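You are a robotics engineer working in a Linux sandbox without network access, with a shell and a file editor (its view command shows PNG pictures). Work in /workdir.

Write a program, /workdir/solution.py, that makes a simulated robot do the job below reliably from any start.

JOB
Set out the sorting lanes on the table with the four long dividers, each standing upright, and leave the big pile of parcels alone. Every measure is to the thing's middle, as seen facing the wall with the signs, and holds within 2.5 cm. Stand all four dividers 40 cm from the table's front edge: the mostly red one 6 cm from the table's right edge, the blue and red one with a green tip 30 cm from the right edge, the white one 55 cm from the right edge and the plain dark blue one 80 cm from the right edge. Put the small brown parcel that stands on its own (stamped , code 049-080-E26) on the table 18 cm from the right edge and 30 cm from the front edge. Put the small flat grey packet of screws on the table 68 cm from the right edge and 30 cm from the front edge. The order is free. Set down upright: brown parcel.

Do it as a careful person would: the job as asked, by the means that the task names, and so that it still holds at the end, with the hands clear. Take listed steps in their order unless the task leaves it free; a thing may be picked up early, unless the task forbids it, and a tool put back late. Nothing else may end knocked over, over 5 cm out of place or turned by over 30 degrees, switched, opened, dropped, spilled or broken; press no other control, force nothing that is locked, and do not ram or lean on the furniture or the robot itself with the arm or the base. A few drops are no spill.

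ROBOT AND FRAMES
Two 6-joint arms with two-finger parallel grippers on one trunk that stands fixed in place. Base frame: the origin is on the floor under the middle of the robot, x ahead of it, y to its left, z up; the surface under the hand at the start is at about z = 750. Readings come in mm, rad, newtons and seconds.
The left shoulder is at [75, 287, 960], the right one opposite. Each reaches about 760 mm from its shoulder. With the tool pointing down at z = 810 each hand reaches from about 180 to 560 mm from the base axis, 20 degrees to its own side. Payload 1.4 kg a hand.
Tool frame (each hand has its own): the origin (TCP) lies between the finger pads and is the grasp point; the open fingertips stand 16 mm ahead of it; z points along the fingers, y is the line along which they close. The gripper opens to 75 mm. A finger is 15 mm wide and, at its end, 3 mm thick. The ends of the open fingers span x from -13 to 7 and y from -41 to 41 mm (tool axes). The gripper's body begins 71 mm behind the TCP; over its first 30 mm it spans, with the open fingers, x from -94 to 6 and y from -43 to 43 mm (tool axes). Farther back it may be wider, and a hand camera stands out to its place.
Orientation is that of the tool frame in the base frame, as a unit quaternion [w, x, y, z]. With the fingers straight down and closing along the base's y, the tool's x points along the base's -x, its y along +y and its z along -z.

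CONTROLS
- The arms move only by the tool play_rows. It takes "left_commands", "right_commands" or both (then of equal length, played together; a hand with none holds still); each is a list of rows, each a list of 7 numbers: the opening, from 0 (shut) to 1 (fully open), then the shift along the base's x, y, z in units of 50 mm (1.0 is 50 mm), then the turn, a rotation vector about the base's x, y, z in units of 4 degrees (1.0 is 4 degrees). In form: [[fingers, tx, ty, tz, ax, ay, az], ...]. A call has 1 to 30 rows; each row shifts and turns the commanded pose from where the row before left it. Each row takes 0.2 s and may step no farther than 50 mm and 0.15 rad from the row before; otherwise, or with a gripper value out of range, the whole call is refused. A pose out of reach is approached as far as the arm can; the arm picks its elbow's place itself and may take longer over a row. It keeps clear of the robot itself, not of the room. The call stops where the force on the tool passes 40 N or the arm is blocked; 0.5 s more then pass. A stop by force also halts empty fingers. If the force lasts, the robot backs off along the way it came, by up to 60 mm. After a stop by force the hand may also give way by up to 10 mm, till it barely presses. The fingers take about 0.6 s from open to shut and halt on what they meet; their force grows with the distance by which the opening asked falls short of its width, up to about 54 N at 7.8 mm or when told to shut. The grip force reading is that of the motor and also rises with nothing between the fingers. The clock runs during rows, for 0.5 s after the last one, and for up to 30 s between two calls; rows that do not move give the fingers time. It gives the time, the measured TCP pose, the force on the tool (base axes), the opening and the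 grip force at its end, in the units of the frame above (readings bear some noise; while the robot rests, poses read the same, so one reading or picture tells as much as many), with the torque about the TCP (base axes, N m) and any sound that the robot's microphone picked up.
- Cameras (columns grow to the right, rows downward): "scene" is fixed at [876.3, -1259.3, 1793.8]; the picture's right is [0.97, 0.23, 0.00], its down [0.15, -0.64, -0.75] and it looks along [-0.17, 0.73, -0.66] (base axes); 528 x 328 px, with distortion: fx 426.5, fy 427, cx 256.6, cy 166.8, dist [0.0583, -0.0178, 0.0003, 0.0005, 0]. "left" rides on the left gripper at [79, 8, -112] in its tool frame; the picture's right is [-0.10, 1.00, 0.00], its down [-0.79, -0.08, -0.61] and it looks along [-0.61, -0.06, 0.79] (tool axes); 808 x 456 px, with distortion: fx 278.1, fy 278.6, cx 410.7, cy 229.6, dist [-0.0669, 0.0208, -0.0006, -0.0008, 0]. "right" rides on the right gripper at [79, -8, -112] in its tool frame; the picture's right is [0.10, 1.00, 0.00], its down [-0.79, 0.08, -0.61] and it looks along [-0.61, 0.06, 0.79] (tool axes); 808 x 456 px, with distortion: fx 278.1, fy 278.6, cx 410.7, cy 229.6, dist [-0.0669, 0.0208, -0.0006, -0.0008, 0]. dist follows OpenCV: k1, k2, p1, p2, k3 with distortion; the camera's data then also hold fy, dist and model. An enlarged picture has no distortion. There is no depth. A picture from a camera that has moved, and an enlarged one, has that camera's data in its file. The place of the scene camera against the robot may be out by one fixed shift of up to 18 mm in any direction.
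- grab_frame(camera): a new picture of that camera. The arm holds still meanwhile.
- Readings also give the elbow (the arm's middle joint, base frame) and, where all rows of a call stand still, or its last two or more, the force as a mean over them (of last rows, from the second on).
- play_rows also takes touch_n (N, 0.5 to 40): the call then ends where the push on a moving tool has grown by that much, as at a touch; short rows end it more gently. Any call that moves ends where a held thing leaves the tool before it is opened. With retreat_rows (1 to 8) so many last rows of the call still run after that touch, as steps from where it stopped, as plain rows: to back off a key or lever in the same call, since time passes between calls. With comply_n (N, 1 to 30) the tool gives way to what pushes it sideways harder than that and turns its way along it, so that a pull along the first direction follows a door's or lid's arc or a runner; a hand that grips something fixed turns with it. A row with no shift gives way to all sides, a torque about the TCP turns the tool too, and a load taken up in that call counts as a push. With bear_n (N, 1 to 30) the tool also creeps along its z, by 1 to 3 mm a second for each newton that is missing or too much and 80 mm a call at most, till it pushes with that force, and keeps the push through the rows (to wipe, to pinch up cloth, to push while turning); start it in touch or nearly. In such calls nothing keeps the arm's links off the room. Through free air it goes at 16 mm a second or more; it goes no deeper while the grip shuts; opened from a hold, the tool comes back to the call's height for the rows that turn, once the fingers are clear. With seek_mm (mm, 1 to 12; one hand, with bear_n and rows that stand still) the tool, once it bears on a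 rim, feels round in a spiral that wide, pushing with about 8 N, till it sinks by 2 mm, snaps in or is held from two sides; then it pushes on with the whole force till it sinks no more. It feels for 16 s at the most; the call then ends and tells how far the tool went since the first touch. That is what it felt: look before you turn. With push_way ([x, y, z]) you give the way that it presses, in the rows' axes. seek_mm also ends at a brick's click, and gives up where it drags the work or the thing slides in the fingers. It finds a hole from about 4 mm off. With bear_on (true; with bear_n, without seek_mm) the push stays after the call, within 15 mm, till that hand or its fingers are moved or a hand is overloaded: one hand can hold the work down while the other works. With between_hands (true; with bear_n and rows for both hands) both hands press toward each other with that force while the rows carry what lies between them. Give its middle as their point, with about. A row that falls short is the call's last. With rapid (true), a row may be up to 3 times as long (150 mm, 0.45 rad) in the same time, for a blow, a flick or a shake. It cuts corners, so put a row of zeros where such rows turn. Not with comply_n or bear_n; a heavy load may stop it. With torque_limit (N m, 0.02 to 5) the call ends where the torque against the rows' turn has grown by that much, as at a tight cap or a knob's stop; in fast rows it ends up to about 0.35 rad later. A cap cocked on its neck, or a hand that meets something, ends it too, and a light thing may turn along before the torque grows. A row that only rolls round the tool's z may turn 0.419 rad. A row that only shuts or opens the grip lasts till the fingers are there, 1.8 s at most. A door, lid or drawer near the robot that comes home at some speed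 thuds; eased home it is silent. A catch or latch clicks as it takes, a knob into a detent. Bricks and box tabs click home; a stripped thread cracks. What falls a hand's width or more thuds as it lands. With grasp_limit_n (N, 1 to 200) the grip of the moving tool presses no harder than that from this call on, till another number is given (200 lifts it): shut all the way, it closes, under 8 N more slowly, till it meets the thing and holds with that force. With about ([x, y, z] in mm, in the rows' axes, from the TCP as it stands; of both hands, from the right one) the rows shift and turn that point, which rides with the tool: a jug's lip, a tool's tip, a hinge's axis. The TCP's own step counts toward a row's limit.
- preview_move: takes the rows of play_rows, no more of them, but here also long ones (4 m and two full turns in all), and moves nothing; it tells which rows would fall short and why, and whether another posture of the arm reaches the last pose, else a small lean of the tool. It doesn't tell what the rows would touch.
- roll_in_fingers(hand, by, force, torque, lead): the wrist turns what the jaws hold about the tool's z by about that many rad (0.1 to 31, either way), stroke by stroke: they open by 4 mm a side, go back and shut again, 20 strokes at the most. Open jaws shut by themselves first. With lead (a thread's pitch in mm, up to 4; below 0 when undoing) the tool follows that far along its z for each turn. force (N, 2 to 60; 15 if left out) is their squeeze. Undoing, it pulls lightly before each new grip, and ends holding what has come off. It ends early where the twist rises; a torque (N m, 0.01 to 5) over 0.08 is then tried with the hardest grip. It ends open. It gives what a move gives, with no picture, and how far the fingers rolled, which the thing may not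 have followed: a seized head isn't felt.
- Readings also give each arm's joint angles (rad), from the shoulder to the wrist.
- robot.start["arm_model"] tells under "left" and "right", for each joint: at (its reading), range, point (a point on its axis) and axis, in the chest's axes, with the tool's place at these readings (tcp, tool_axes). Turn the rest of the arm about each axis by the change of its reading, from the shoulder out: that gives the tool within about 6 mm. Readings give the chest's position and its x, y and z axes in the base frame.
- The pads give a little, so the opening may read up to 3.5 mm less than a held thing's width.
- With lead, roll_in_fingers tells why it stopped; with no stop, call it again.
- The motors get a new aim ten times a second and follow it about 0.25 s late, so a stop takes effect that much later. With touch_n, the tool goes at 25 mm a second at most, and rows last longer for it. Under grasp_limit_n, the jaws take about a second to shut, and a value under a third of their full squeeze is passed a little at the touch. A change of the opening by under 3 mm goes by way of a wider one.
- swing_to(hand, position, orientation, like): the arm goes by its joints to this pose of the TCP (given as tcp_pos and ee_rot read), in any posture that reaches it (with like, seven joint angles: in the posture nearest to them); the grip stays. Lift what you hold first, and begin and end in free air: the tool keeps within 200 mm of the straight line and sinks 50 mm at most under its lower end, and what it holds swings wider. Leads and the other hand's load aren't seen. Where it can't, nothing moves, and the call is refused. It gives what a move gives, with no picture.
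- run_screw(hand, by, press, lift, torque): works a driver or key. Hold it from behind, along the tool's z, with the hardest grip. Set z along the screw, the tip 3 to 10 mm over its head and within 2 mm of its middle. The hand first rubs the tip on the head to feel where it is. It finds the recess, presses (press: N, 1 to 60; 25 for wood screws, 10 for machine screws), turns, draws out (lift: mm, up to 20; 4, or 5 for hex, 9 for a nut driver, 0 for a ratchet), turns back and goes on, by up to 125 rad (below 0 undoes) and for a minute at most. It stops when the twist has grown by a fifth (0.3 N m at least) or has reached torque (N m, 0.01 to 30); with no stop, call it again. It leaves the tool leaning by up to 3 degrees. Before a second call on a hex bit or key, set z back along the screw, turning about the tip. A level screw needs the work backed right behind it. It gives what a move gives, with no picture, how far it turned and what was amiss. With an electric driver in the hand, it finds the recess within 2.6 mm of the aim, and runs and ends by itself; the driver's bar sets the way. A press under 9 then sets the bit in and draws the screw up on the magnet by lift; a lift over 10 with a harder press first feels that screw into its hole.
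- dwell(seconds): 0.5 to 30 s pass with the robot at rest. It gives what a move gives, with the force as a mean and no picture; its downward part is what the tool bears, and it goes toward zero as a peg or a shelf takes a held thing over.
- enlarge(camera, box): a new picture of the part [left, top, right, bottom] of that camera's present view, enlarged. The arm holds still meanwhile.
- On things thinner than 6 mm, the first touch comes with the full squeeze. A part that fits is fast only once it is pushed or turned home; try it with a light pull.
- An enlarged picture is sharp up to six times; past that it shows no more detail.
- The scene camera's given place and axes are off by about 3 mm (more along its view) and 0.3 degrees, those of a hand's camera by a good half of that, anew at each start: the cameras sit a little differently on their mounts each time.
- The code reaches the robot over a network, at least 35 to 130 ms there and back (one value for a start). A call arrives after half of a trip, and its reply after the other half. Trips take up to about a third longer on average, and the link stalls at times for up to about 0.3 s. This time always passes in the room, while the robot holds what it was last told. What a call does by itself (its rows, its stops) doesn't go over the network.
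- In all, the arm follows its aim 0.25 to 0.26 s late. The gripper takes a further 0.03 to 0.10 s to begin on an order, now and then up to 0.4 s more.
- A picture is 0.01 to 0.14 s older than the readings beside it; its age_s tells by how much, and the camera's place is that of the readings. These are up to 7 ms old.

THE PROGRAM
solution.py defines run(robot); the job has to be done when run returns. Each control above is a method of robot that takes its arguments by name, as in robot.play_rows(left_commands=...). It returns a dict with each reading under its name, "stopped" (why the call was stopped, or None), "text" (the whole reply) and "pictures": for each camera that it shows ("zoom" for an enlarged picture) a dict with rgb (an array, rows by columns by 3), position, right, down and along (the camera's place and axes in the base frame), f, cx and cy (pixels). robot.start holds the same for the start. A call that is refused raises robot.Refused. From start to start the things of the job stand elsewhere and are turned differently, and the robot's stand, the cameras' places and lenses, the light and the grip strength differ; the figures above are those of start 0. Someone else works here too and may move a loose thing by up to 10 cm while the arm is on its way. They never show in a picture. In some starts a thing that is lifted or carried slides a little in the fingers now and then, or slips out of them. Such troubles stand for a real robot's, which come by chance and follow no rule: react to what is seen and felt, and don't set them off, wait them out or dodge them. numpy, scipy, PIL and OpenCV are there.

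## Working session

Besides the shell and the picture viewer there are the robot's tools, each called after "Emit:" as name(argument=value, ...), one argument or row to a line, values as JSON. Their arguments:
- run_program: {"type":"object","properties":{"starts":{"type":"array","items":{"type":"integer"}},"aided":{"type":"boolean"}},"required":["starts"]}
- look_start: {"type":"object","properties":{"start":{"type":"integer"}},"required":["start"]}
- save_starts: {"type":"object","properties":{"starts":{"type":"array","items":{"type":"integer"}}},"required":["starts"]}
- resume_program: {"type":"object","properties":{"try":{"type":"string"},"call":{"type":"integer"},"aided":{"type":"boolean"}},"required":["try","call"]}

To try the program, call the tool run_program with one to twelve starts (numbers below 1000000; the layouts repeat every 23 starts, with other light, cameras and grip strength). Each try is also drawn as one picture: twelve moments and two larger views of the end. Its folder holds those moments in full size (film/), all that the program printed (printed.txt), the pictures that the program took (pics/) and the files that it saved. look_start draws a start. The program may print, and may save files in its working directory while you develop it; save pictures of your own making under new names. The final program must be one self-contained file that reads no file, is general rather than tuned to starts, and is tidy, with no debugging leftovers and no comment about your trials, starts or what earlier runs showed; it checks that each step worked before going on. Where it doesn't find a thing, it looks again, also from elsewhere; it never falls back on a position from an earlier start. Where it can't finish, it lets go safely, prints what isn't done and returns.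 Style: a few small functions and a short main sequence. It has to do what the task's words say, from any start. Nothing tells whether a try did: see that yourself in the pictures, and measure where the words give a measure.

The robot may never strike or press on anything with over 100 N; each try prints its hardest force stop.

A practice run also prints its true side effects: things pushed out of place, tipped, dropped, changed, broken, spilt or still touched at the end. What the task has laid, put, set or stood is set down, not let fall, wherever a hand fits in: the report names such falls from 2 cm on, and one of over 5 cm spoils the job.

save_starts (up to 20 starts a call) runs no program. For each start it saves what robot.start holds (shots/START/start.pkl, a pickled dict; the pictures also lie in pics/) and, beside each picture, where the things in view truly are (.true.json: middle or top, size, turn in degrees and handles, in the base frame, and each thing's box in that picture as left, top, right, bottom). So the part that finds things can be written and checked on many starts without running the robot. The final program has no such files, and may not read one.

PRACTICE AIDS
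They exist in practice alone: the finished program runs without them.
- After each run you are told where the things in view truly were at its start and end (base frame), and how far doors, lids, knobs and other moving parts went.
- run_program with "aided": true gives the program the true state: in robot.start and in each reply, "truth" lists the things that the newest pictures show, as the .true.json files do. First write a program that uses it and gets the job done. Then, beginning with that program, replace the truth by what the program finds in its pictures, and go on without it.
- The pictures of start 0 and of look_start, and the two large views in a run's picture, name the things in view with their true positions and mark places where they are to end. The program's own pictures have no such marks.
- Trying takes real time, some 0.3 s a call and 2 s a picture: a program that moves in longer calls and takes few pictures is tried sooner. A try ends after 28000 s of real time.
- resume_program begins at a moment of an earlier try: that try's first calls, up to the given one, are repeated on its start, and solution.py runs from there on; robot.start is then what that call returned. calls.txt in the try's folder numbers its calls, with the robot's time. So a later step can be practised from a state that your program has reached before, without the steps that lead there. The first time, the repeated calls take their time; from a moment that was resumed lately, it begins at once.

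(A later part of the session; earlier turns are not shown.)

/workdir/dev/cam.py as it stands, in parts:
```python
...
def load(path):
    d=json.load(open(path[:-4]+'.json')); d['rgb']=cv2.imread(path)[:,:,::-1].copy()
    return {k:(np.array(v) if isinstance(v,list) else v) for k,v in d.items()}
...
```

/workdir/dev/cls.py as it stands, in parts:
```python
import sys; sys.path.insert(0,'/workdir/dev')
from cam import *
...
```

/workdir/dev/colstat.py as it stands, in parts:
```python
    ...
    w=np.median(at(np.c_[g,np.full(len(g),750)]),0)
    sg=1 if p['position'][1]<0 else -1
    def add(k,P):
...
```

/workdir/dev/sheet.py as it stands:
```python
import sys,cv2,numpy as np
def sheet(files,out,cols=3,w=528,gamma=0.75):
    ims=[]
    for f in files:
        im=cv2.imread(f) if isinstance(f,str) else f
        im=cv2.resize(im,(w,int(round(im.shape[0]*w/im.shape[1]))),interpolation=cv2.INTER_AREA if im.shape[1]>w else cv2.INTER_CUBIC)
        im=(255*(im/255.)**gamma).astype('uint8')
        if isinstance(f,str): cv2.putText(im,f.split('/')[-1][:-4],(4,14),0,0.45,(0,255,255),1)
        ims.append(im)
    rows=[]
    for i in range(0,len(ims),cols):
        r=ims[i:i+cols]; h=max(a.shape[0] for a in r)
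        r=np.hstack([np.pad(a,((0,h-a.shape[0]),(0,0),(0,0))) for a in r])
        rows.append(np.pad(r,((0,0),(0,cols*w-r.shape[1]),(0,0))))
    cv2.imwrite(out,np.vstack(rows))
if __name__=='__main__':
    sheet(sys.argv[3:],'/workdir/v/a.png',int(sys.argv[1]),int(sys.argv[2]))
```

View /workdir/v/a.png

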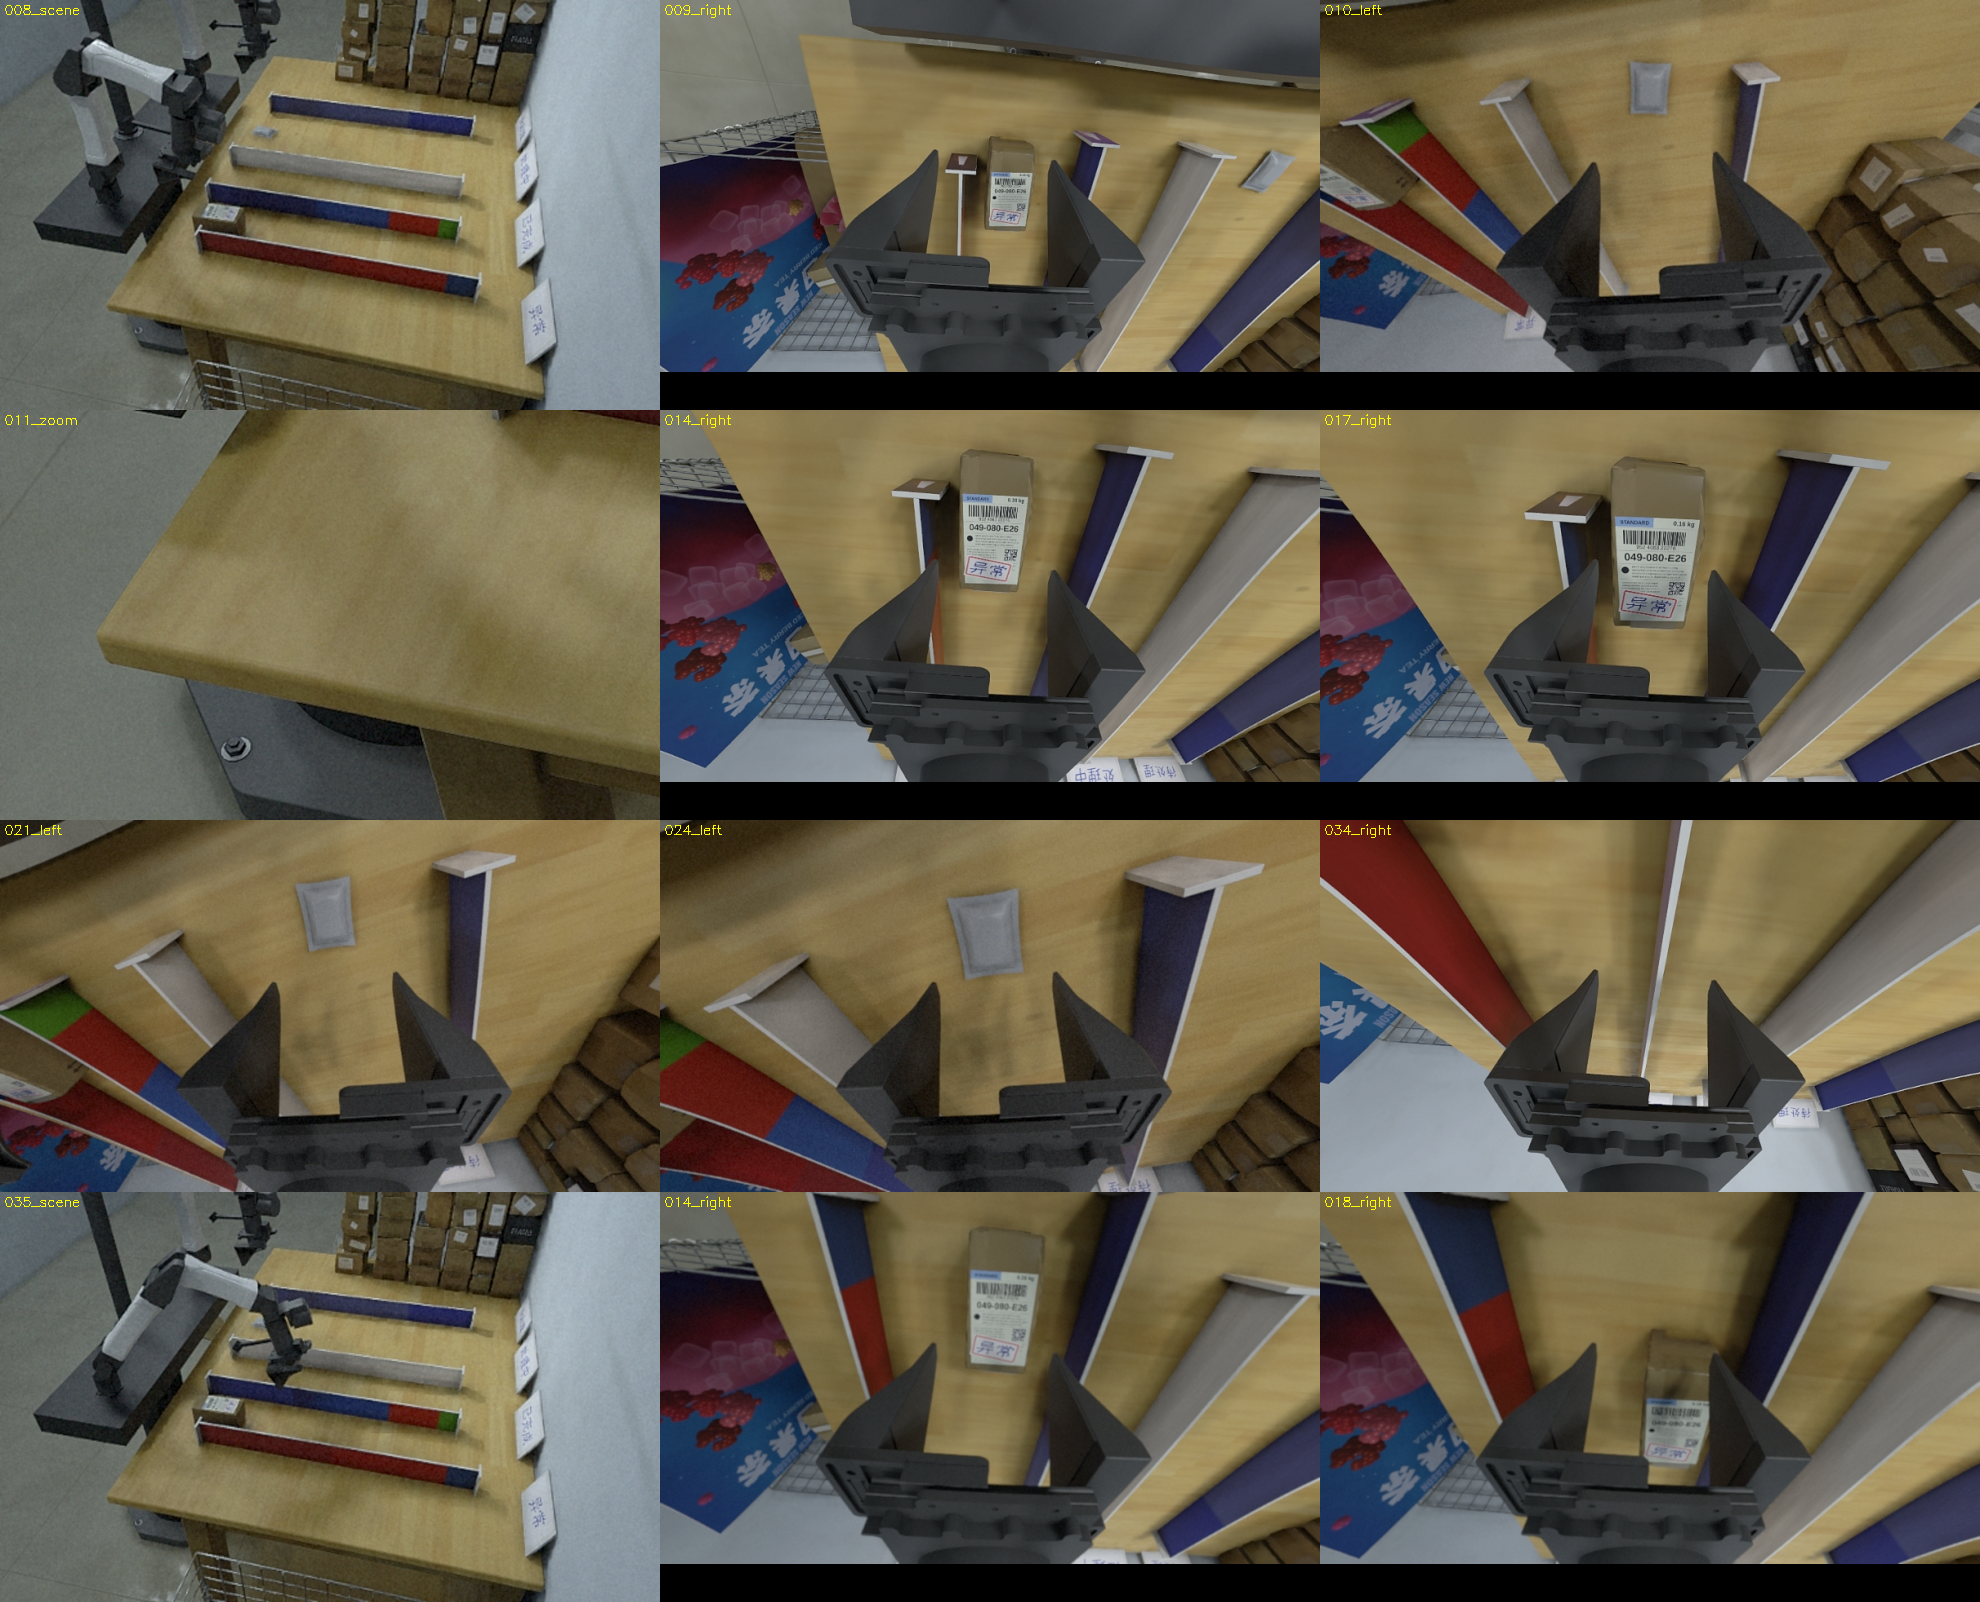

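```bash
cd /workdir; cat > dev/see.py <<'EOF'
import cv2
import numpy as np
from scipy.spatial.transform import Rotation

TABLE_Z = 750.0
WOOD, RED, BLUE, GREEN, WHITE, DARK, BROWN, OTHER, UNKNOWN = range(9)
# log red/green, log blue/green and log brightness against the table's wood, and the brightness spread
TONES = np.array([(0, 0, -0.1, 0.45), (1.1, 0.3, -1.1, 0.6), (-0.22, 1.15, -0.8, 0.6),
                  (-0.65, -0.9, -1.0, 0.6), (-0.14, 0.45, 0.2, 0.45), (-0.18, 0.52, -1.3, 0.45),
                  (0.11, -0.05, -1.15, 0.35)], np.float32)
GRID = 5.0
GRID_XY = np.stack(np.meshgrid(np.arange(-100, 1200, GRID), np.arange(-700, 750, GRID), indexing="ij"), -1)


def turn(roll=0.0, pitch=0.0, yaw=0.0):
    return Rotation.from_euler("xyz", [roll, pitch, yaw], degrees=True).as_matrix()


def tone_maps(rgb):
    """For each pixel, how likely it is of each tone; the table's wood is the white balance."""
    image = cv2.GaussianBlur(rgb.astype(np.float32), (0, 0), 0.6)
    r, g, b = image.transpose(2, 0, 1)
    wood = (r > g) & (r < 1.45 * g) & (b < 0.8 * g) & (g > 20)
    wood &= g > np.percentile(g[wood], 30)
    logs = np.log(image + 4)
    logs -= np.median(logs[wood], 0)
    u, v, light = logs[..., :1] - logs[..., 1:2], logs[..., 2:] - logs[..., 1:2], logs.mean(2, keepdims=True)
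    far = ((u - TONES[:, 0]) ** 2 + (v - TONES[:, 1]) ** 2) / 0.17 ** 2 + ((light - TONES[:, 2]) / TONES[:, 3]) ** 2
    odds = np.exp(-0.5 * (far - far.min(2, keepdims=True)))
    return odds / odds.sum(2, keepdims=True)


class Body:
    """A pose (R, t) that a fit may correct, by about `spread` (3 shifts in mm, 3 turns in rad)."""

    def put(self, R, t, spread):
        self.R, self.t, self.spread, self.fix = R, np.array(t, float), np.array(spread, float), np.zeros(6)

    def nudge(self, step):
        self.R, self.t = Rotation.from_rotvec(step[3:]).as_matrix() @ self.R, self.t + step[:3]
        self.fix = self.fix + step


class View(Body):
    def __init__(self, picture, spread):
        self.K = np.array([[picture["f"], 0, picture["cx"]], [0, picture.get("fy", picture["f"]), picture["cy"]], [0, 0, 1]])
        rgb = cv2.undistort(np.ascontiguousarray(picture["rgb"]), self.K, np.array(picture.get("dist", np.zeros(5)), float))
        self.tones = tone_maps(rgb)
        self.rgb = rgb
        self.put(np.array([picture["right"], picture["down"], picture["along"]]).T, picture["position"], spread)

    def project(self, points):
        p = (points - self.t) @ self.R @ self.K.T
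        depth = np.maximum(p[..., 2:], 1e-3)
        return p[..., :2] / depth, depth[..., 0]

    def sample(self, uv, tones=None):
        uv = np.clip(uv, -9, 9999).astype(np.float32)
        tones = self.tones if tones is None else tones
        parts = [cv2.remap(np.ascontiguousarray(tones[..., k:k + 4]), uv, None, cv2.INTER_LINEAR) for k in (0, 4)]
        return np.concatenate(parts, -1)

    def cast(self, uv, things):
        """The tone and the thing (its number, or -1) that the model shows at these pixels."""
        rays = (np.c_[uv, np.ones(len(uv))] @ np.linalg.inv(self.K).T @ self.R.T).astype(np.float32)
        nearest, tone, owner = np.full(len(uv), np.inf), np.full(len(uv), OTHER), np.full(len(uv), -1)
        for number, thing in enumerate(things):
            eye, slope = thing.local(self.t), 1 / ((rays @ thing.R).T + 1e-9)
            for box in thing.boxes(eye):
                a, b = (box[0:6:2] - eye)[:, None] * slope, (box[1:6:2] - eye)[:, None] * slope
                enter, leave = np.minimum(a, b).max(0), np.maximum(a, b).min(0)
                hit = (enter < leave) & (enter > 0) & (enter < nearest)
                nearest[hit], tone[hit], owner[hit] = enter[hit], box[6], number
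        return tone, owner


class Thing(Body):
    """Boxes (x from, to, y from, to, z from, to, tone) about the thing's middle."""

    def __init__(self, name, parts, mirrored=False):
        self.name, self.parts, self.mirrored = name, np.array(parts, float), mirrored

    def local(self, points):
        return (points - self.t) @ self.R

    def boxes(self, eye):
        if self.mirrored and eye[1] > 0:
            return self.parts[:, [1, 0, 2, 3, 4, 5, 6]] * [-1, -1, 1, 1, 1, 1, 1]
        return self.parts

    def edges(self, eye):
        """Points along the boxes' edges and the edges' directions, in the base frame."""
        points, ways = [], []
        for box in self.boxes(self.local(eye)):
            limits = box[:6].reshape(3, 2)
            for axis, (low, high) in enumerate(limits):
                if high - low > 20 and box[6] != UNKNOWN:
                    along = np.linspace(low, high, int(np.sqrt(high - low)) + 2)[1:-1]
                    grid = np.meshgrid(*[along if k == axis else limits[k] for k in range(3)])
                    points.append(np.stack(grid, -1).reshape(-1, 3))
                    ways.append(np.tile(np.eye(3)[axis], (len(points[-1]), 1)))
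        return np.vstack(points) @ self.R.T + self.t, np.vstack(ways) @ self.R.T


def divider(name, bands):
    parts, low = [(-360, 360, -2.5, 2.5, 33, 33.5, WHITE)], -360
    for high, tone in bands:
        parts.append((low, high, -2.5, 2.5, -36, 33, tone))
        low = high
    for x in (-363, 363):
        outer = x + np.sign(x) * 3
        parts += [(x - 3, x + 3, -21, 21, -36, 36, WHITE), (outer - 0.1, outer + 0.1, -20, 20, -35, 35, UNKNOWN)]
    return Thing(name, parts, mirrored=True)


def match_edges(view, things, thing, reach):
    """Where the picture shows the thing's edges, within `reach` mm of the model: points, image normals, offsets."""
    points, ways = thing.edges(view.t)
    uv, depth = view.project(points)
    along = view.project(points + ways)[0] - uv
    normals = along[:, ::-1] * [1, -1] / (np.linalg.norm(along, axis=1, keepdims=True) + 1e-9)
    keep = (depth > 40) & (uv > 3).all(1) & (uv < np.array(view.tones.shape[1::-1]) - 4).all(1)
    points, uv, depth, normals = points[keep], uv[keep], depth[keep], normals[keep]
    tones, owners = (part.reshape(2, -1) for part in view.cast(np.r_[uv - 0.5 * normals, uv + 0.5 * normals], things))
    tones[tones == BROWN] = WOOD
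    keep = (tones[0] != tones[1]) & (tones != UNKNOWN).all(0) & (owners == things.index(thing)).any(0)
    points, uv, depth, normals, tones = points[keep], uv[keep], depth[keep], normals[keep], tones[:, keep]
    if not len(points):
        return points, normals, uv, 0
    reach = np.clip(reach * view.K[0, 0] / depth, 2.5, 45)[:, None]
    steps = np.arange(-int(reach.max()) - 3, int(reach.max()) + 4)
    seen = view.sample(uv[:, None] + steps[:, None] * normals[:, None])
    seen[..., WOOD] += seen[..., BROWN]
    sides = [np.take_along_axis(seen, np.minimum(tone, BROWN)[:, None, None], 2)[..., 0] for tone in tones]
    for k in (0, 1):
        rest = seen[..., :DARK].sum(2) - sides[1 - k]
        sides[k] = np.where((tones[k] == OTHER)[:, None], rest, sides[k])
    rise = cv2.filter2D(sides[1] - sides[0], -1, np.array([[-0.4, -0.6, 0, 0.6, 0.4]], np.float32))
    best = np.where(np.abs(steps) <= reach, rise - 0.3 * np.abs(steps) / reach, -9).argmax(1)
    rows = np.arange(len(best))[:, None]
    near = np.clip(best[:, None] + np.arange(-2, 3), 0, len(steps) - 1)
    weights = np.maximum(rise[rows, near] - 0.5 * rise[rows, best[:, None]], 1e-6)
    offsets = (weights * steps[near]).sum(1) / weights.sum(1)
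    good = rise[rows[:, 0], best] > 1.1
    return points[good], normals[good], (uv + offsets[:, None] * normals)[good], len(good)


def fit(views, things, free, reaches):
    """Correct the free views and things till the model's edges lie on those in the pictures."""
    for reach in reaches:
        matches = [(view, thing, *match_edges(view, things, thing, reach)[:3])
                   for view in views for thing in things if view in free or thing in free]
        for scale in (reach / 3, reach / 6, reach / 12):
            spread = np.concatenate([body.spread for body in free])
            normal, pull = np.diag(spread ** -2.0), -np.concatenate([body.fix for body in free]) / spread ** 2
            for view, thing, points, normals, found in matches:
                uv, depth = view.project(points)
                miss = ((found - uv) * normals).sum(1)
                slope = (normals @ view.K[:2] - (normals * uv).sum(1)[:, None] * [0, 0, 1]) @ view.R.T / depth[:, None]
                jacobian = np.zeros((len(miss), len(free), 6))
                for body, sign in ((thing, 1), (view, -1)):
                    if body in free:
                        jacobian[:, free.index(body)] = sign * np.c_[slope, np.cross(points - body.t, slope)]
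                jacobian = jacobian.reshape(len(miss), 6 * len(free))
                noise = np.maximum(scale * view.K[0, 0] / depth, 0.7)
                weight = 0.3 / (noise ** 2 + miss ** 2)
                normal += jacobian.T @ (jacobian * weight[:, None])
                pull += jacobian.T @ (weight * miss)
            for body, step in zip(free, np.linalg.solve(normal, pull).reshape(-1, 6)):
                before = body.R, body.t
                body.nudge(step)
                for match in matches:
                    if match[1] is body:
                        match[2][:] = (match[2] - before[1]) @ before[0] @ body.R.T + body.t
EOF
cat > dev/t1.py <<'EOF'
import sys,time; sys.path.insert(0,'/workdir/dev')
from see import *
import pickle
from sheet import sheet
np.set_printoptions(precision=1,suppress=True,linewidth=170)
SCENE=[10,10,10,.005,.005,.005]; HAND=[5,5,5,.05,.05,.05]; FLAT=[40,40,1e-3,1e-6,1e-6,.2]
def models():
    return dict(table=Thing('table',[(0,1200,0,1700,-0.5,0,WOOD),(0.2,1200,0.2,1700,-40,-0.5,UNKNOWN),(900,1300,-20,1800,-40,1,UNKNOWN),(-20,1300,1200,1800,-40,1,UNKNOWN)]),
      red=divider('red',[(283,RED),(360,BLUE)]),green=divider('green',[(160,BLUE),(305,RED),(360,GREEN)]),white=divider('white',[(360,WHITE)]),blue=divider('blue',[(360,BLUE)]),
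      parcel=Thing('parcel',[(-65,65,-33,33,-40,39,BROWN),(-25,58,-28,28,39,40,WHITE)]),packet=Thing('packet',[(-40,40,-30,30,-2,2,WHITE)]))
def named(T):
    d=sorted([t for t in T if t['name']=='divider'],key=lambda t:t['centre'][1])
    o={'red':d[0],'white':d[1],'blue':d[2]} if len(d)==3 else {}
    for t in T:
        for a,b in (('green','green'),('parcel','parcel'),('screw','packet'),('sorting','table')):
            if t['name'].startswith(a):o[b]=t
    return o
def alltruth(D,keys):
    return named(list({(t['name'],tuple(t.get('centre',t.get('top')))):t for k in keys for t in D[k]['truth']}.values()))
def place(M,o):
    for k,m in M.items():
        if k=='table':
            c=o['table']['top'] if 'table' in o else [o['parcel']['centre'][0]+445,o['parcel']['centre'][1]+210]
            m.put(turn(),[c[0]-625,c[1]-510,750],FLAT)
        else: m.put(turn(yaw=o[k]['yaw']+(0 if k in('parcel','packet') else 90)),o[k]['centre'],FLAT)
def overlay(v,things,s=1,reach=3):
    im=cv2.resize((255*(v.rgb[...,::-1]/255.)**.7).astype('uint8'),None,fx=s,fy=s,interpolation=cv2.INTER_CUBIC)
    for t in things:
        P,n,f,_=match_edges(v,things,t,reach)
        for a,b in zip(v.project(P)[0],f):
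            cv2.line(im,tuple(np.round(((a+.5)*s-.5)*16).astype(int)),tuple(np.round(((b+.5)*s-.5)*16).astype(int)),(255,0,255),1,cv2.LINE_AA,4)
            cv2.circle(im,tuple(np.round(((a+.5)*s-.5)*16).astype(int)),16,(0,255,0),-1,cv2.LINE_AA,4)
    return im
if __name__=='__main__':
  for s in map(int,sys.argv[1:]):
    D=pickle.load(open(f'runs/020_start{s}/data.pkl','rb')); o=alltruth(D,['scene','left','right'])
    M=models(); place(M,o); things=list(M.values())
    V=[View(D['scene'],SCENE),View(D['right'],HAND),View(D['left'],HAND)]
    t=time.time(); fit(V,things,V,[50,35,20,10,5]); t1=time.time()
    fit(V,things,V+things,[10,5,3]); 
    print(s,'%.1f %.1f'%(t1-t,time.time()-t1),*[np.r_[v.fix[:3],np.degrees(v.fix[3:])] for v in V])
    print('   ',*[f"{m.name} {np.r_[m.fix[:2],np.degrees(m.fix[5])]}" for m in things])
  sheet([overlay(v,things,2) for v in V],'v/a.png',1,1400,1)
EOF
python3 dev/t1.py 1 2 3 5 6 7 8 9 10 11 0
```

```text
1 1.0 0.6 [-5.7  8.8 -5.9 -0.1  0.1 -0.2] [ 1.1  1.8 -9.4  0.3 -0.1 -1.3] [ 0.2 -4.2 -5.2 -1.7 -0.8  3.4]
    table [-1.7  8.9 -0.1] red [ 0.5  3.  -0.1] green [0.6 1.7 0.1] white [ 2.8 -0.   0.1] blue [-0.2  0.7  0.2] parcel [ 4.7 -1.8  1. ] packet [0.6 1.  1.1]
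2 1.0 0.5 [  4.1 -14.9  -9.8   0.2  -0.    0.2] [ 1.8  3.9 -6.7 -3.  -0.6 -0.9] [-3.   0.1 -4.4 -0.3 -2.6 -3.7]
    table [-0.1  1.8  0.1] red [ 0.4 -2.4 -0.2] green [ 0.8 -4.6 -0.2] white [ 3.7 -3.   0.2] blue [-0.4 -5.4 -0. ] parcel [ 3.3 -1.7  1. ] packet [ 3.  -4.  -0.2]
3 1.2 0.8 [  5.  -12.   -0.6   0.1   0.    0.2] [ -2.4   4.4 -12.9   0.8  -1.7  -1.6] [ 0.9 -1.3 -9.7  1.2 -2.4 -1.6]
    table [5.9 6.  0.3] red [ 2.   0.  -0.6] green [ 0.7 -0.2  0.2] white [ 2.  -3.2 -0.2] blue [ 2.2 -4.5 -0.1] parcel [4.6 1.3 0.8] packet [ 2.3 -3.6  0.3]
5 1.2 0.7 [ -0.1   1.2 -11.7  -0.    0.   -0. ] [ 0.8 -0.7 -6.4  2.2  1.9  1.3] [ 0.1  0.6 -0.9  3.2  2.3 -1.1]
    table [-7.7  8.5 -0.1] red [-9.9  3.2 -0.3] green [-7.2 -1.5 -0.4] white [-3.9 -3.2 -0.2] blue [-11.3  -7.4  -0.3] parcel [-7.1 -0.7  1.9] packet [-7.4 -7.1 -0.4]
6 1.2 0.7 [  2.3   3.2 -13.8  -0.   -0.3  -0.1] [  1.3   0.4 -17.1   0.5  -3.8  -3.1] [-2.1 -1.  -2.   0.7  0.2 -1.5]
    table [9.8 4.7 0. ] red [4.3 1.3 0.3] green [ 2.4 -3.   0.3] white [ 3.1 -2.2  0.5] blue [-1.5 -1.6  0.4] parcel [ 5.  -4.6  2.1] packet [-2.4 -3.8  1. ]
7 1.4 0.8 [-12.4   3.9  -7.3   0.2   0.1  -0.1] [ 7.4 -0.1  0.1 -0.1  2.4  0.4] [ -4.   -0.6 -10.5   0.7  -0.3   0.3]
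    table [-5.5  1.1 -0.4] red [-2.3 -0.6  0.2] green [-2.9 -2.6 -0.3] white [-4.4 -1.1 -0.5] blue [-5.7 -7.1 -0.7] parcel [ 2.2 -2.5 -2.9] packet [-6.1 -3.1  0.1]
8 1.2 0.8 [ 3.1 10.  -9.3 -0.1  0.1 -0.2] [ 2.9 -4.3 -7.4  2.4  1.3 -0.4] [-3.4  2.1 -2.3 -0.4  0.  -2.4]
    table [-3.1  7.3 -0.1] red [-3.  -1.2 -0.2] green [-2.9 -4.9 -0.3] white [-0.7 -4.3 -0.1] blue [-2.  -4.3  0.2] parcel [-1.9 -1.8  2.6] packet [-2.1 -7.9 -0.9]
9 1.2 0.6 [-3.5 -4.4 -5.4 -0.2  0.1  0. ] [ 1.9  4.  -1.7  0.3  0.5 -2.1] [-0.7 -3.1 -6.5  0.9  0.7  1.9]
    table [4.1 3.9 0.4] red [-2.4  4.9  0.3] green [-0.9  3.7  0.2] white [-0.7  3.   0.3] blue [-9.8 -4.4  0.5] parcel [-1.2  6.8  0.6] packet [-5.  -4.6  0.1]
10 1.1 0.6 [-3.9 -7.9 -1.7 -0.   0.2  0. ] [  0.5   2.3 -10.2  -0.2   0.1  -0.3] [ 0.7 -0.7 -2.2 -0.5  1.5  0.8]
    table [-4.5 10.7 -0.1] red [-1.7  5.  -0.2] green [-2.6  3.6  0.4] white [ 0.5 -0.  -0.1] blue [-3.3 -1.3 -0.1] parcel [-0.5  6.4  0.8] packet [-1.3  0.1 -0.2]
11 1.0 0.7 [ -0.9   7.7 -14.2  -0.3  -0.1  -0. ] [ 0.3 -4.1 -9.8  1.3 -0.6  0.3] [ 0.1  2.3 -0.4 -0.5 -0.6 -3.5]
    table [-12.1   5.3  -0.3] red [-1.1  0.8 -0. ] green [-0.4 -2.9 -0.1] white [ 2.7 -3.8 -0. ] blue [-6.3 -4.  -0.3] parcel [ 1.  -1.9  2.3] packet [ 0.6 -4.2 -0.6]
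0 1.2 0.8 [-7.1 11.2 -4.1  0.1 -0.2 -0.1] [ 4.8 -1.9 -6.8  2.6  0.8 -0.3] [-3.  -1.4 -7.5  2.6 -1.5 -0.9]
    table [ 1.  14.5  0.1] red [-1.1  5.3  0.2] green [0.2 2.7 0.3] white [0.9 3.  0.6] blue [-1.6  4.4  0.7] parcel [2.3 2.5 2.1] packet [ 0.6 -1.4  0.1]
```

View /workdir/v/a.png

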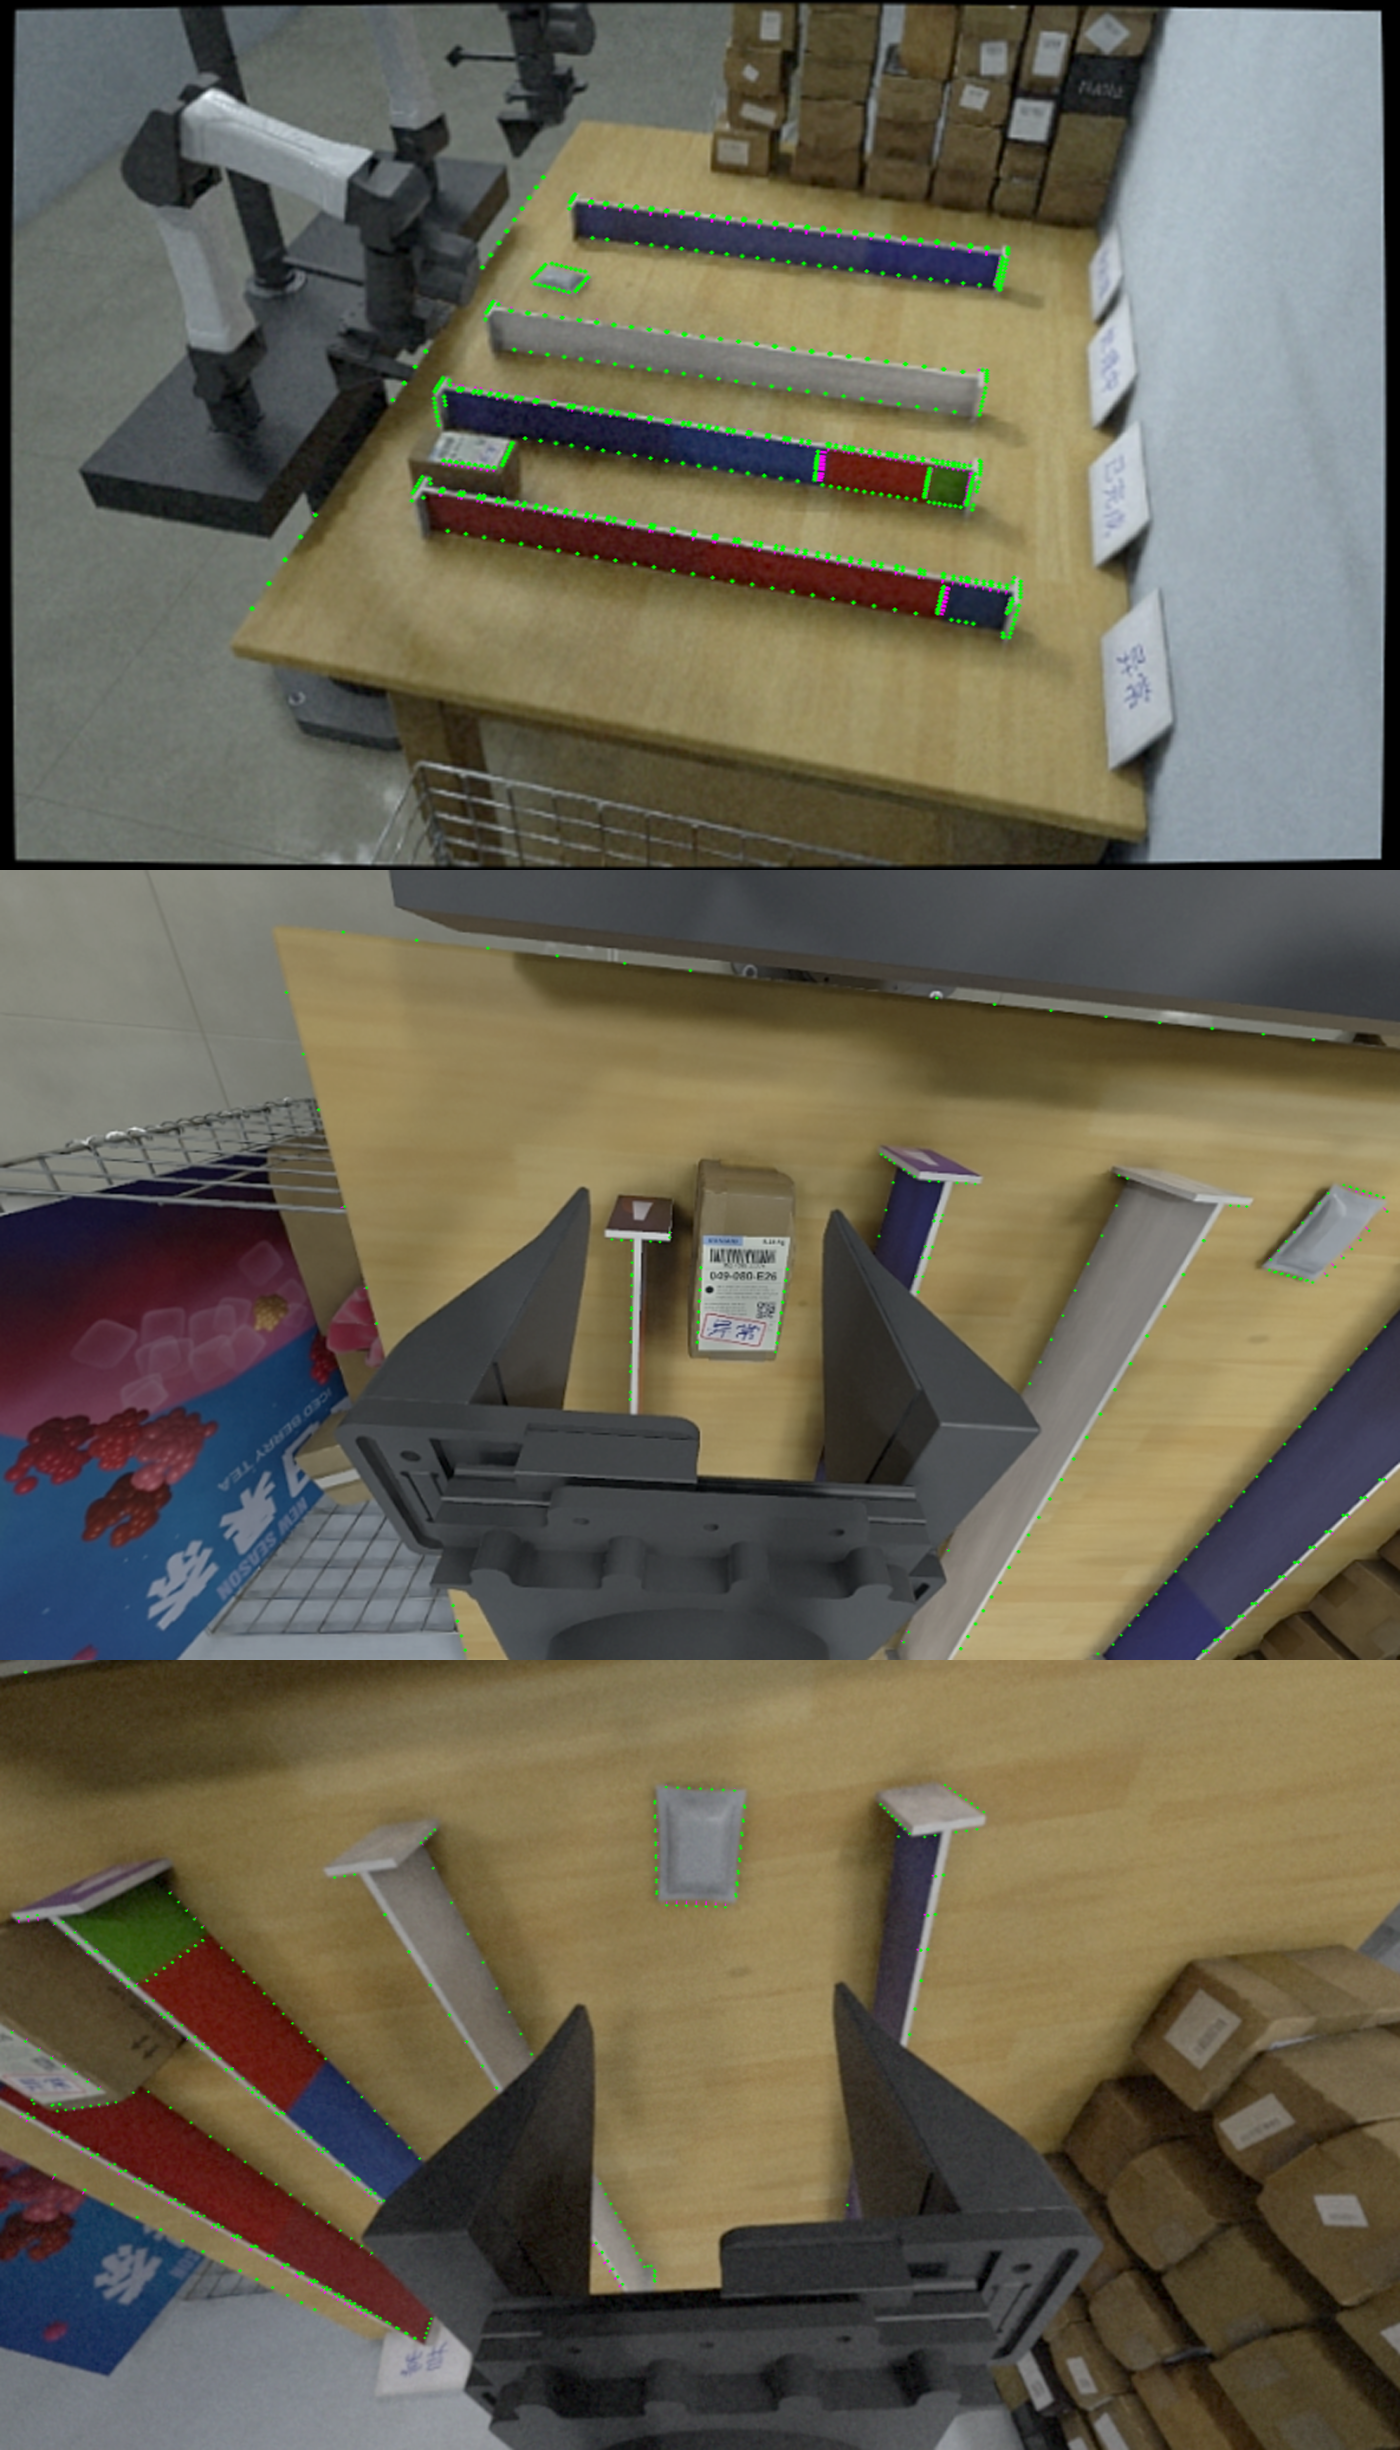

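```bash
cd /workdir; python3 - <<'EOF'
import re
s=open('dev/see.py').read()
s=s.replace("""        self.tones = tone_maps(rgb)
        self.rgb = rgb
""","""        self.tones, self.rgb = tone_maps(rgb), cv2.GaussianBlur(rgb.astype(np.float32), (0, 0), 0.5)
""")
s=s.replace("""    def sample(self, uv, tones=None):
        uv = np.clip(uv, -9, 9999).astype(np.float32)
        tones = self.tones if tones is None else tones
        parts = [cv2.remap(np.ascontiguousarray(tones[..., k:k + 4]), uv, None, cv2.INTER_LINEAR) for k in (0, 4)]
        return np.concatenate(parts, -1)

""","")
s=s.replace("""class Body:""","""def sample(image, uv):
    return cv2.remap(image, np.clip(uv, -9, 9999).astype(np.float32), None, cv2.INTER_LINEAR)


class Body:""")
s=s.replace("seen = view.sample(uv[:, None] + steps[:, None] * normals[:, None])","seen = sample(view.tones, uv[:, None] + steps[:, None] * normals[:, None])")
a=s.index("    rows = np.arange(len(best))"); b=s.index("def fit(")
s=s[:a]+"""    good = rise[np.arange(len(best)), best] > 1.1
    uv = uv + steps[best, None] * normals
    fine = np.arange(-2.5, 2.6, 0.5)
    colours = sample(view.rgb, uv[:, None] + fine[:, None] * normals[:, None])
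    change = ((colours[:, 2:] - colours[:, :-2]) * (colours[:, -3:-2] - colours[:, 2:3])).sum(2)
    weights = np.maximum(change - 0.6 * change.max(1, keepdims=True), 1e-6)
    uv = uv + (weights @ fine[1:-1] / weights.sum(1))[:, None] * normals
    return points[good], normals[good], uv[good], len(good)


"""+s[b:]
open('dev/see.py','w').write(s)
EOF
cat > dev/t2.py <<'EOF'
from t1 import *
from collections import defaultdict
G=defaultdict(list); FX=[]
for s in (0,1,2,3,5,6,7,8,9,10,11):
    D=pickle.load(open(f'runs/020_start{s}/data.pkl','rb')); o=alltruth(D,['scene','left','right'])
    M=models(); place(M,o); things=list(M.values())
    keys=['scene','right','left','parcel1']+(['parcel2','packet1','packet2'] if s not in (6,7) else [])
    V=[View(D[k],SCENE if k=='scene' else HAND) for k in keys]
    fit(V,things,V,[50,35,20,10,5,4]); FX.append([v.fix[2] for v in V[:4]])
    for k,v in zip(keys,V):
        for t in things:
            P,n,f,_=match_edges(v,things,t,10)
            uv=v.project(P)[0]; miss=((f-uv)*n).sum(1); L=t.local(P)
            sl=np.stack([((v.project(P+t.R[:,a])[0]-uv)*n).sum(1) for a in range(3)],1)
            eye=t.local(v.t)
            for l,m,g in zip(L,miss,sl):
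                l=l.copy();g=g.copy()
                if t.mirrored and eye[1]>0: l[:2]*=-1; g[:2]*=-1
                ax=np.argmin(np.abs(g)); fixed=tuple('*' if a==ax else round(l[a],1) for a in range(3))
                a=0 if ax!=0 else 1
                if t.mirrored and ax==0: a=2
                if abs(g[a])>0.4*np.linalg.norm(g): G[(t.name,'S' if k=='scene' else 'H',fixed,'xyz'[a])].append(m/g[a])
print(np.mean(FX,0),np.std(FX,0))
for k in sorted(G,key=str):
    if len(G[k])>70 and k[0] in sys.argv[1:]: print(*k[:2],*k[2],k[3],len(G[k]),'%.1f'%np.median(G[k]),end=' | ')
EOF
cd /workdir; PYTHONPATH=dev python3 dev/t2.py table red green white parcel packet
```

```text
Traceback (most recent call last):
  File "/workdir/dev/t2.py", line 1, in <module>
    from t1 import *
  File "/workdir/dev/t1.py", line 2, in <module>
    from see import *
  File "/workdir/dev/see.py", line 1, in <module>
    import cv2
ModuleNotFoundError: No module named 'cv2'
```

```bash
cd /workdir; python3 dev/t2.py table red green white parcel packet
```

```text
[-8.8 -3.1 -2.  -1.7] [3.9 3.3 3.6 3.4]
green H * -2.5 -36.0 z 546 -1.8 | green H * -2.5 33.0 z 1088 0.0 | green H * -2.5 33.5 z 352 -0.5 | green H * 2.5 33.0 z 794 0.7 | green H * 2.5 33.5 z 373 0.1 | green H -360.0 * 36.0 x 89 0.1 | green H 160.0 -2.5 * x 190 9.6 | green H 305.0 -2.5 * x 248 2.5 | green H 360.0 -21.0 * x 85 -2.0 | green S * -2.5 -36.0 z 425 -1.4 | green S * -2.5 33.0 z 716 -1.0 | green S * -2.5 33.5 z 278 -1.4 | green S * 2.5 33.0 z 685 3.0 | green S * 2.5 33.5 z 277 2.5 | green S 160.0 -2.5 * x 122 11.6 | green S 160.0 2.5 * x 72 11.0 | green S 305.0 -2.5 * x 150 3.9 | green S 305.0 2.5 * x 78 3.8 | packet H * -30.0 -2.0 y 107 0.6 | packet H * -30.0 2.0 y 227 1.9 | packet H * 30.0 -2.0 y 147 -1.1 | packet H * 30.0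 2.0 y 219 -2.6 | packet H -40.0 * -2.0 x 170 1.2 | packet H -40.0 * 2.0 x 109 3.4 | packet H 40.0 * -2.0 x 98 -0.9 | packet H 40.0 * 2.0 x 173 -4.2 | parcel H * -28.0 39.0 y 238 -0.2 | parcel H * -28.0 40.0 y 274 0.3 | parcel H * 28.0 39.0 y 302 0.6 | parcel H * 28.0 40.0 y 220 -0.1 | parcel H -25.0 * 39.0 x 167 -7.3 | parcel H -25.0 * 40.0 x 126 -7.7 | parcel H 58.0 * 40.0 x 144 0.0 | parcel S * -28.0 40.0 y 77 -2.9 | parcel S * 28.0 39.0 y 71 1.6 | parcel S * 28.0 40.0 y 71 1.7 | parcel S 58.0 * 39.0 x 77 -2.8 | parcel S 58.0 * 40.0 x 77 -2.2 | red H * -2.5 -36.0 z 350 -1.2 | red H * -2.5 33.0 z 933 0.1 | red H * -2.5 33.5 z 374 -0.4 | red H * 2.5 33.0 z 509 1.4 | red H * 2.5 33.5 z 281 0.9 | red H -360.0 -2.5 * x 88 -1.5 | red H 283.0 -2.5 * x 294 0.3 | red S * -2.5 -36.0 z 231 -0.9 | red S * -2.5 33.0 z 520 -0.6 | red S * -2.5 33.5 z 232 -1.2 | red S * 2.5 33.0 z 458 3.2 | red S * 2.5 33.5 z 207 2.8 | red S 283.0 -2.5 * x 88 3.0 | table H * 0.0 -0.5 y 253 2.8 | table H * 0.0 0.0 y 289 3.4 | table H 0.0 * -0.5 x 130 -0.4 | table H 0.0 * 0.0 x 142 -0.2 | table S * 0.0 -0.5 y 97 1.1 | table S * 0.0 0.0 y 98 1.8 | table S 0.0 * -0.5 x 146 0.1 | table S 0.0 * 0.0 x 147 0.4 | white H * -2.5 -36.0 z 693 -1.5 | white H * 2.5 33.0 z 1088 0.7 | white H * 2.5 33.5 z 708 0.2 | white S * -2.5 -36.0 z 283 -0.3 | white S * 2.5 33.0 z 540 2.2 | white S * 2.5 33.5 z 270 1.7 | 
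```

```bash
cd /workdir; python3 - <<'EOF'
s=open('dev/see.py').read()
s=s.replace("(-360, 360, -2.5, 2.5, 33, 33.5, WHITE)","(-360, 360, -2.5, 2.5, 33.5, 34, WHITE)").replace("(low, high, -2.5, 2.5, -36, 33, tone)","(low, high, -2.5, 2.5, -37.3, 33.5, tone)")
s=s.replace("""    uv = uv + (weights @ fine[1:-1] / weights.sum(1))[:, None] * normals
""","""    bloom = BLOOM * np.diff((tones == WHITE) * 1.0, axis=0)[0]
    uv = uv + (weights @ fine[1:-1] / weights.sum(1) + bloom)[:, None] * normals
""").replace("GRID = 5.0","BLOOM = 0.25\nGRID = 5.0").replace("weight = 0.3 /","weight = 0.1 /")
open('dev/see.py','w').write(s)
s=open('dev/t1.py').read()
s=s.replace("(283,RED)","(284,RED)").replace("(160,BLUE),(305,RED)","(170,BLUE),(308,RED)").replace("(-25,58,-28,28,39,40,WHITE)","(-32,58,-28,28,39,40,WHITE)").replace("(-40,40,-30,30,-2,2,WHITE)","(-38,38,-28.5,28.5,-1,0,WHITE)")
s=s.replace("(0,1200,0,1700,-0.5,0,WOOD),(0.2,1200,0.2,1700,-40,-0.5,UNKNOWN)","(0,1200,0,1700,-2.5,-2,WOOD),(0.2,1200,0.2,1700,-40,-2.5,UNKNOWN)")
s=s.replace("""    print('   ',*[f"{m.name} {np.r_[m.fix[:2],np.degrees(m.fix[5])]}" for m in things])""","""    tb=M['table']; T0=models(); place(T0,o)
    print('   tab',tb.fix[:2],*[f"{m.name} {(tb.local(m.t)-T0['table'].local(T0[m.name].t))[:2]}" for m in things[1:]])""")
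s=s.replace("""    print(s,'%.1f %.1f'%(t1-t,time.time()-t1),*[np.r_[v.fix[:3],np.degrees(v.fix[3:])] for v in V])\n""","    print(s,np.array([v.fix[2] for v in V]),end='')\n")
s=s.replace("fit(V,things,V+things,[10,5,3]); ","fit(V,things,V+things,[10,5,3,3]); ")
open('dev/t1.py','w').write(s)
EOF
python3 dev/t2.py table green white parcel packet; echo;  python3 dev/t1.py 1 2 3 5 6 7 8 9 10 11 0
```

```text
[-6.7 -2.2 -1.3 -1.4] [3.6 3.6 3.5 3.4]
green H * -2.5 -37.3 z 543 -0.2 | green H * -2.5 33.5 z 1100 0.2 | green H * -2.5 34.0 z 355 -0.3 | green H * 2.5 33.5 z 796 0.2 | green H * 2.5 34.0 z 368 -0.4 | green H -360.0 * 36.0 x 90 0.7 | green H 170.0 -2.5 * x 256 0.6 | green H 308.0 -2.5 * x 246 -0.1 | green H 360.0 -21.0 * x 84 -1.1 | green S * -2.5 -37.3 z 431 -0.7 | green S * -2.5 33.5 z 717 -0.5 | green S * -2.5 34.0 z 277 -0.9 | green S * 2.5 33.5 z 691 1.5 | green S * 2.5 34.0 z 277 1.0 | green S 170.0 -2.5 * x 168 2.0 | green S 170.0 2.5 * x 106 1.7 | green S 308.0 -2.5 * x 148 1.0 | green S 308.0 2.5 * x 78 1.0 | packet H * -28.5 -1.0 y 286 0.3 | packet H * -28.5 0.0 y 267 0.4 | packet H * 28.5 -1.0 y 265 -0.3 | packet H * 28.5 0.0 y 277 -0.5 | packet H -38.0 * -1.0 x 220 0.1 | packet H -38.0 * 0.0 x 230 0.2 | packet H 38.0 * -1.0 x 180 -0.0 | packet H 38.0 * 0.0 x 237 -0.6 | packet S * -28.5 -1.0 y 76 -0.3 | packet S * -28.5 0.0 y 78 0.7 | packet S * 28.5 -1.0 y 88 -0.4 | packet S * 28.5 0.0 y 88 -1.6 | packet S 38.0 * -1.0 x 75 0.5 | packet S 38.0 * 0.0 x 74 0.5 | parcel H * -28.0 39.0 y 237 -0.1 | parcel H * -28.0 40.0 y 267 0.2 | parcel H * 28.0 39.0 y 304 0.2 | parcel H * 28.0 40.0 y 223 -0.3 | parcel H -32.0 * 39.0 x 267 -1.3 | parcel H -32.0 * 40.0 x 201 -1.8 | parcel H 58.0 * 40.0 x 148 -0.9 | parcel S * -28.0 39.0 y 71 -1.0 | parcel S * -28.0 40.0 y 80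 -1.6 | parcel S * 28.0 39.0 y 72 1.0 | parcel S * 28.0 40.0 y 71 0.9 | parcel S 58.0 * 39.0 x 77 -4.1 | parcel S 58.0 * 40.0 x 77 -3.5 | table H * 0.0 -2.0 y 314 1.2 | table H * 0.0 -2.5 y 270 0.4 | table H 0.0 * -2.0 x 144 -0.9 | table H 0.0 * -2.5 x 132 -1.2 | table S * 0.0 -2.0 y 97 1.2 | table S * 0.0 -2.5 y 99 0.6 | table S 0.0 * -2.0 x 146 -1.2 | table S 0.0 * -2.5 x 147 -1.7 | white H * -2.5 -37.3 z 692 0.4 | white H * 2.5 33.5 z 1080 0.3 | white H * 2.5 34.0 z 707 -0.2 | white S * -2.5 -37.3 z 283 2.3 | white S * 2.5 33.5 z 540 0.4 | white S * 2.5 34.0 z 270 -0.1 | 
1 [-5.  -4.1 -2. ]   tab [-1.   0.9] red [ 2.7 -1.4] green [ 2.4 -1.6] white [ 3.3 -0.8] blue [ 3.3 -0. ] parcel [-0.3 -2.4] packet [ 3.1 -0.6]
2 [-8.8 -3.6 -0.3]   tab [-3.  -2.8] red [ 2.7 -1.2] green [ 2.3 -0.2] white [ 2.5 -0.2] blue [2.3 0.3] parcel [ 0.1 -1.5] packet [3.4 0.7]
3 [ 0.9 -6.4 -5.9]   tab [-2.2  1.1] red [ 1.2 -2.1] green [ 1.4 -2.9] white [ 2.5 -3.2] blue [ 2.7 -3.2] parcel [-1.2 -3.2] packet [ 2.8 -2.5]
5 [-6.5 -2.1  2.5]   tab [-10.5   3.6] red [ 2.9 -0.7] green [ 4.1 -1.9] white [ 5.6 -2.8] blue [ 3.6 -5.4] parcel [ 1.1 -2. ] packet [ 2.8 -5.9]
6 [-10.9  -9.4   0.8]   tab [ 3.1 -5.7] red [ 0.2 -0.7] green [ 0.7 -0.3] white [2.  0.8] blue [ 1.8 -0.2] parcel [-2.2 -0.4] packet [-0.1  0.3]
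7 [-2.   0.8 -7. ]   tab [-7.4  0.5] red [ 3.9 -0.1] green [ 4.7 -0. ] white [3.2 0.3] blue [ 4.  -1.2] parcel [1.4 0.3] packet [ 4.  -0.9]
8 [-9.1  1.1 -0. ]   tab [-4.  -1.5] red [-0.4 -2.2] green [ 2.3 -3.2] white [ 2.5 -2.6] blue [ 4.4 -3. ] parcel [-1.  -2.2] packet [ 3.8 -3.5]
9 [-5.9  1.   3. ]   tab [-1.   2.1] red [ 1.4 -2.1] green [ 2.4 -1.2] white [ 3.6 -0.6] blue [4.2 1.1] parcel [-0.8 -1.2] packet [4.9 0.3]
10 [ 0.5 -3.6  1.1]   tab [-4.5  3. ] red [ 2.8 -1.4] green [ 2.4 -1.9] white [ 3.4 -1.9] blue [ 3.6 -1.8] parcel [-0.6 -1.3] packet [ 3.6 -2.6]
11 [-9.4 -4.5  1.3]   tab [-17.1  -1.3] red [17.2  0.5] green [17.1 -0.7] white [16.5  1. ] blue [15.8  0.6] parcel [14.4 -1.1] packet [15.4 -0.5]
0 [-4.4  2.8 -5.7]   tab [-2.8  1.4] red [ 4.1 -1.6] green [ 3.  -1.8] white [ 3.  -1.7] blue [ 3.2 -1.8] parcel [ 0.  -1.6] packet [ 3.9 -1.7]
```

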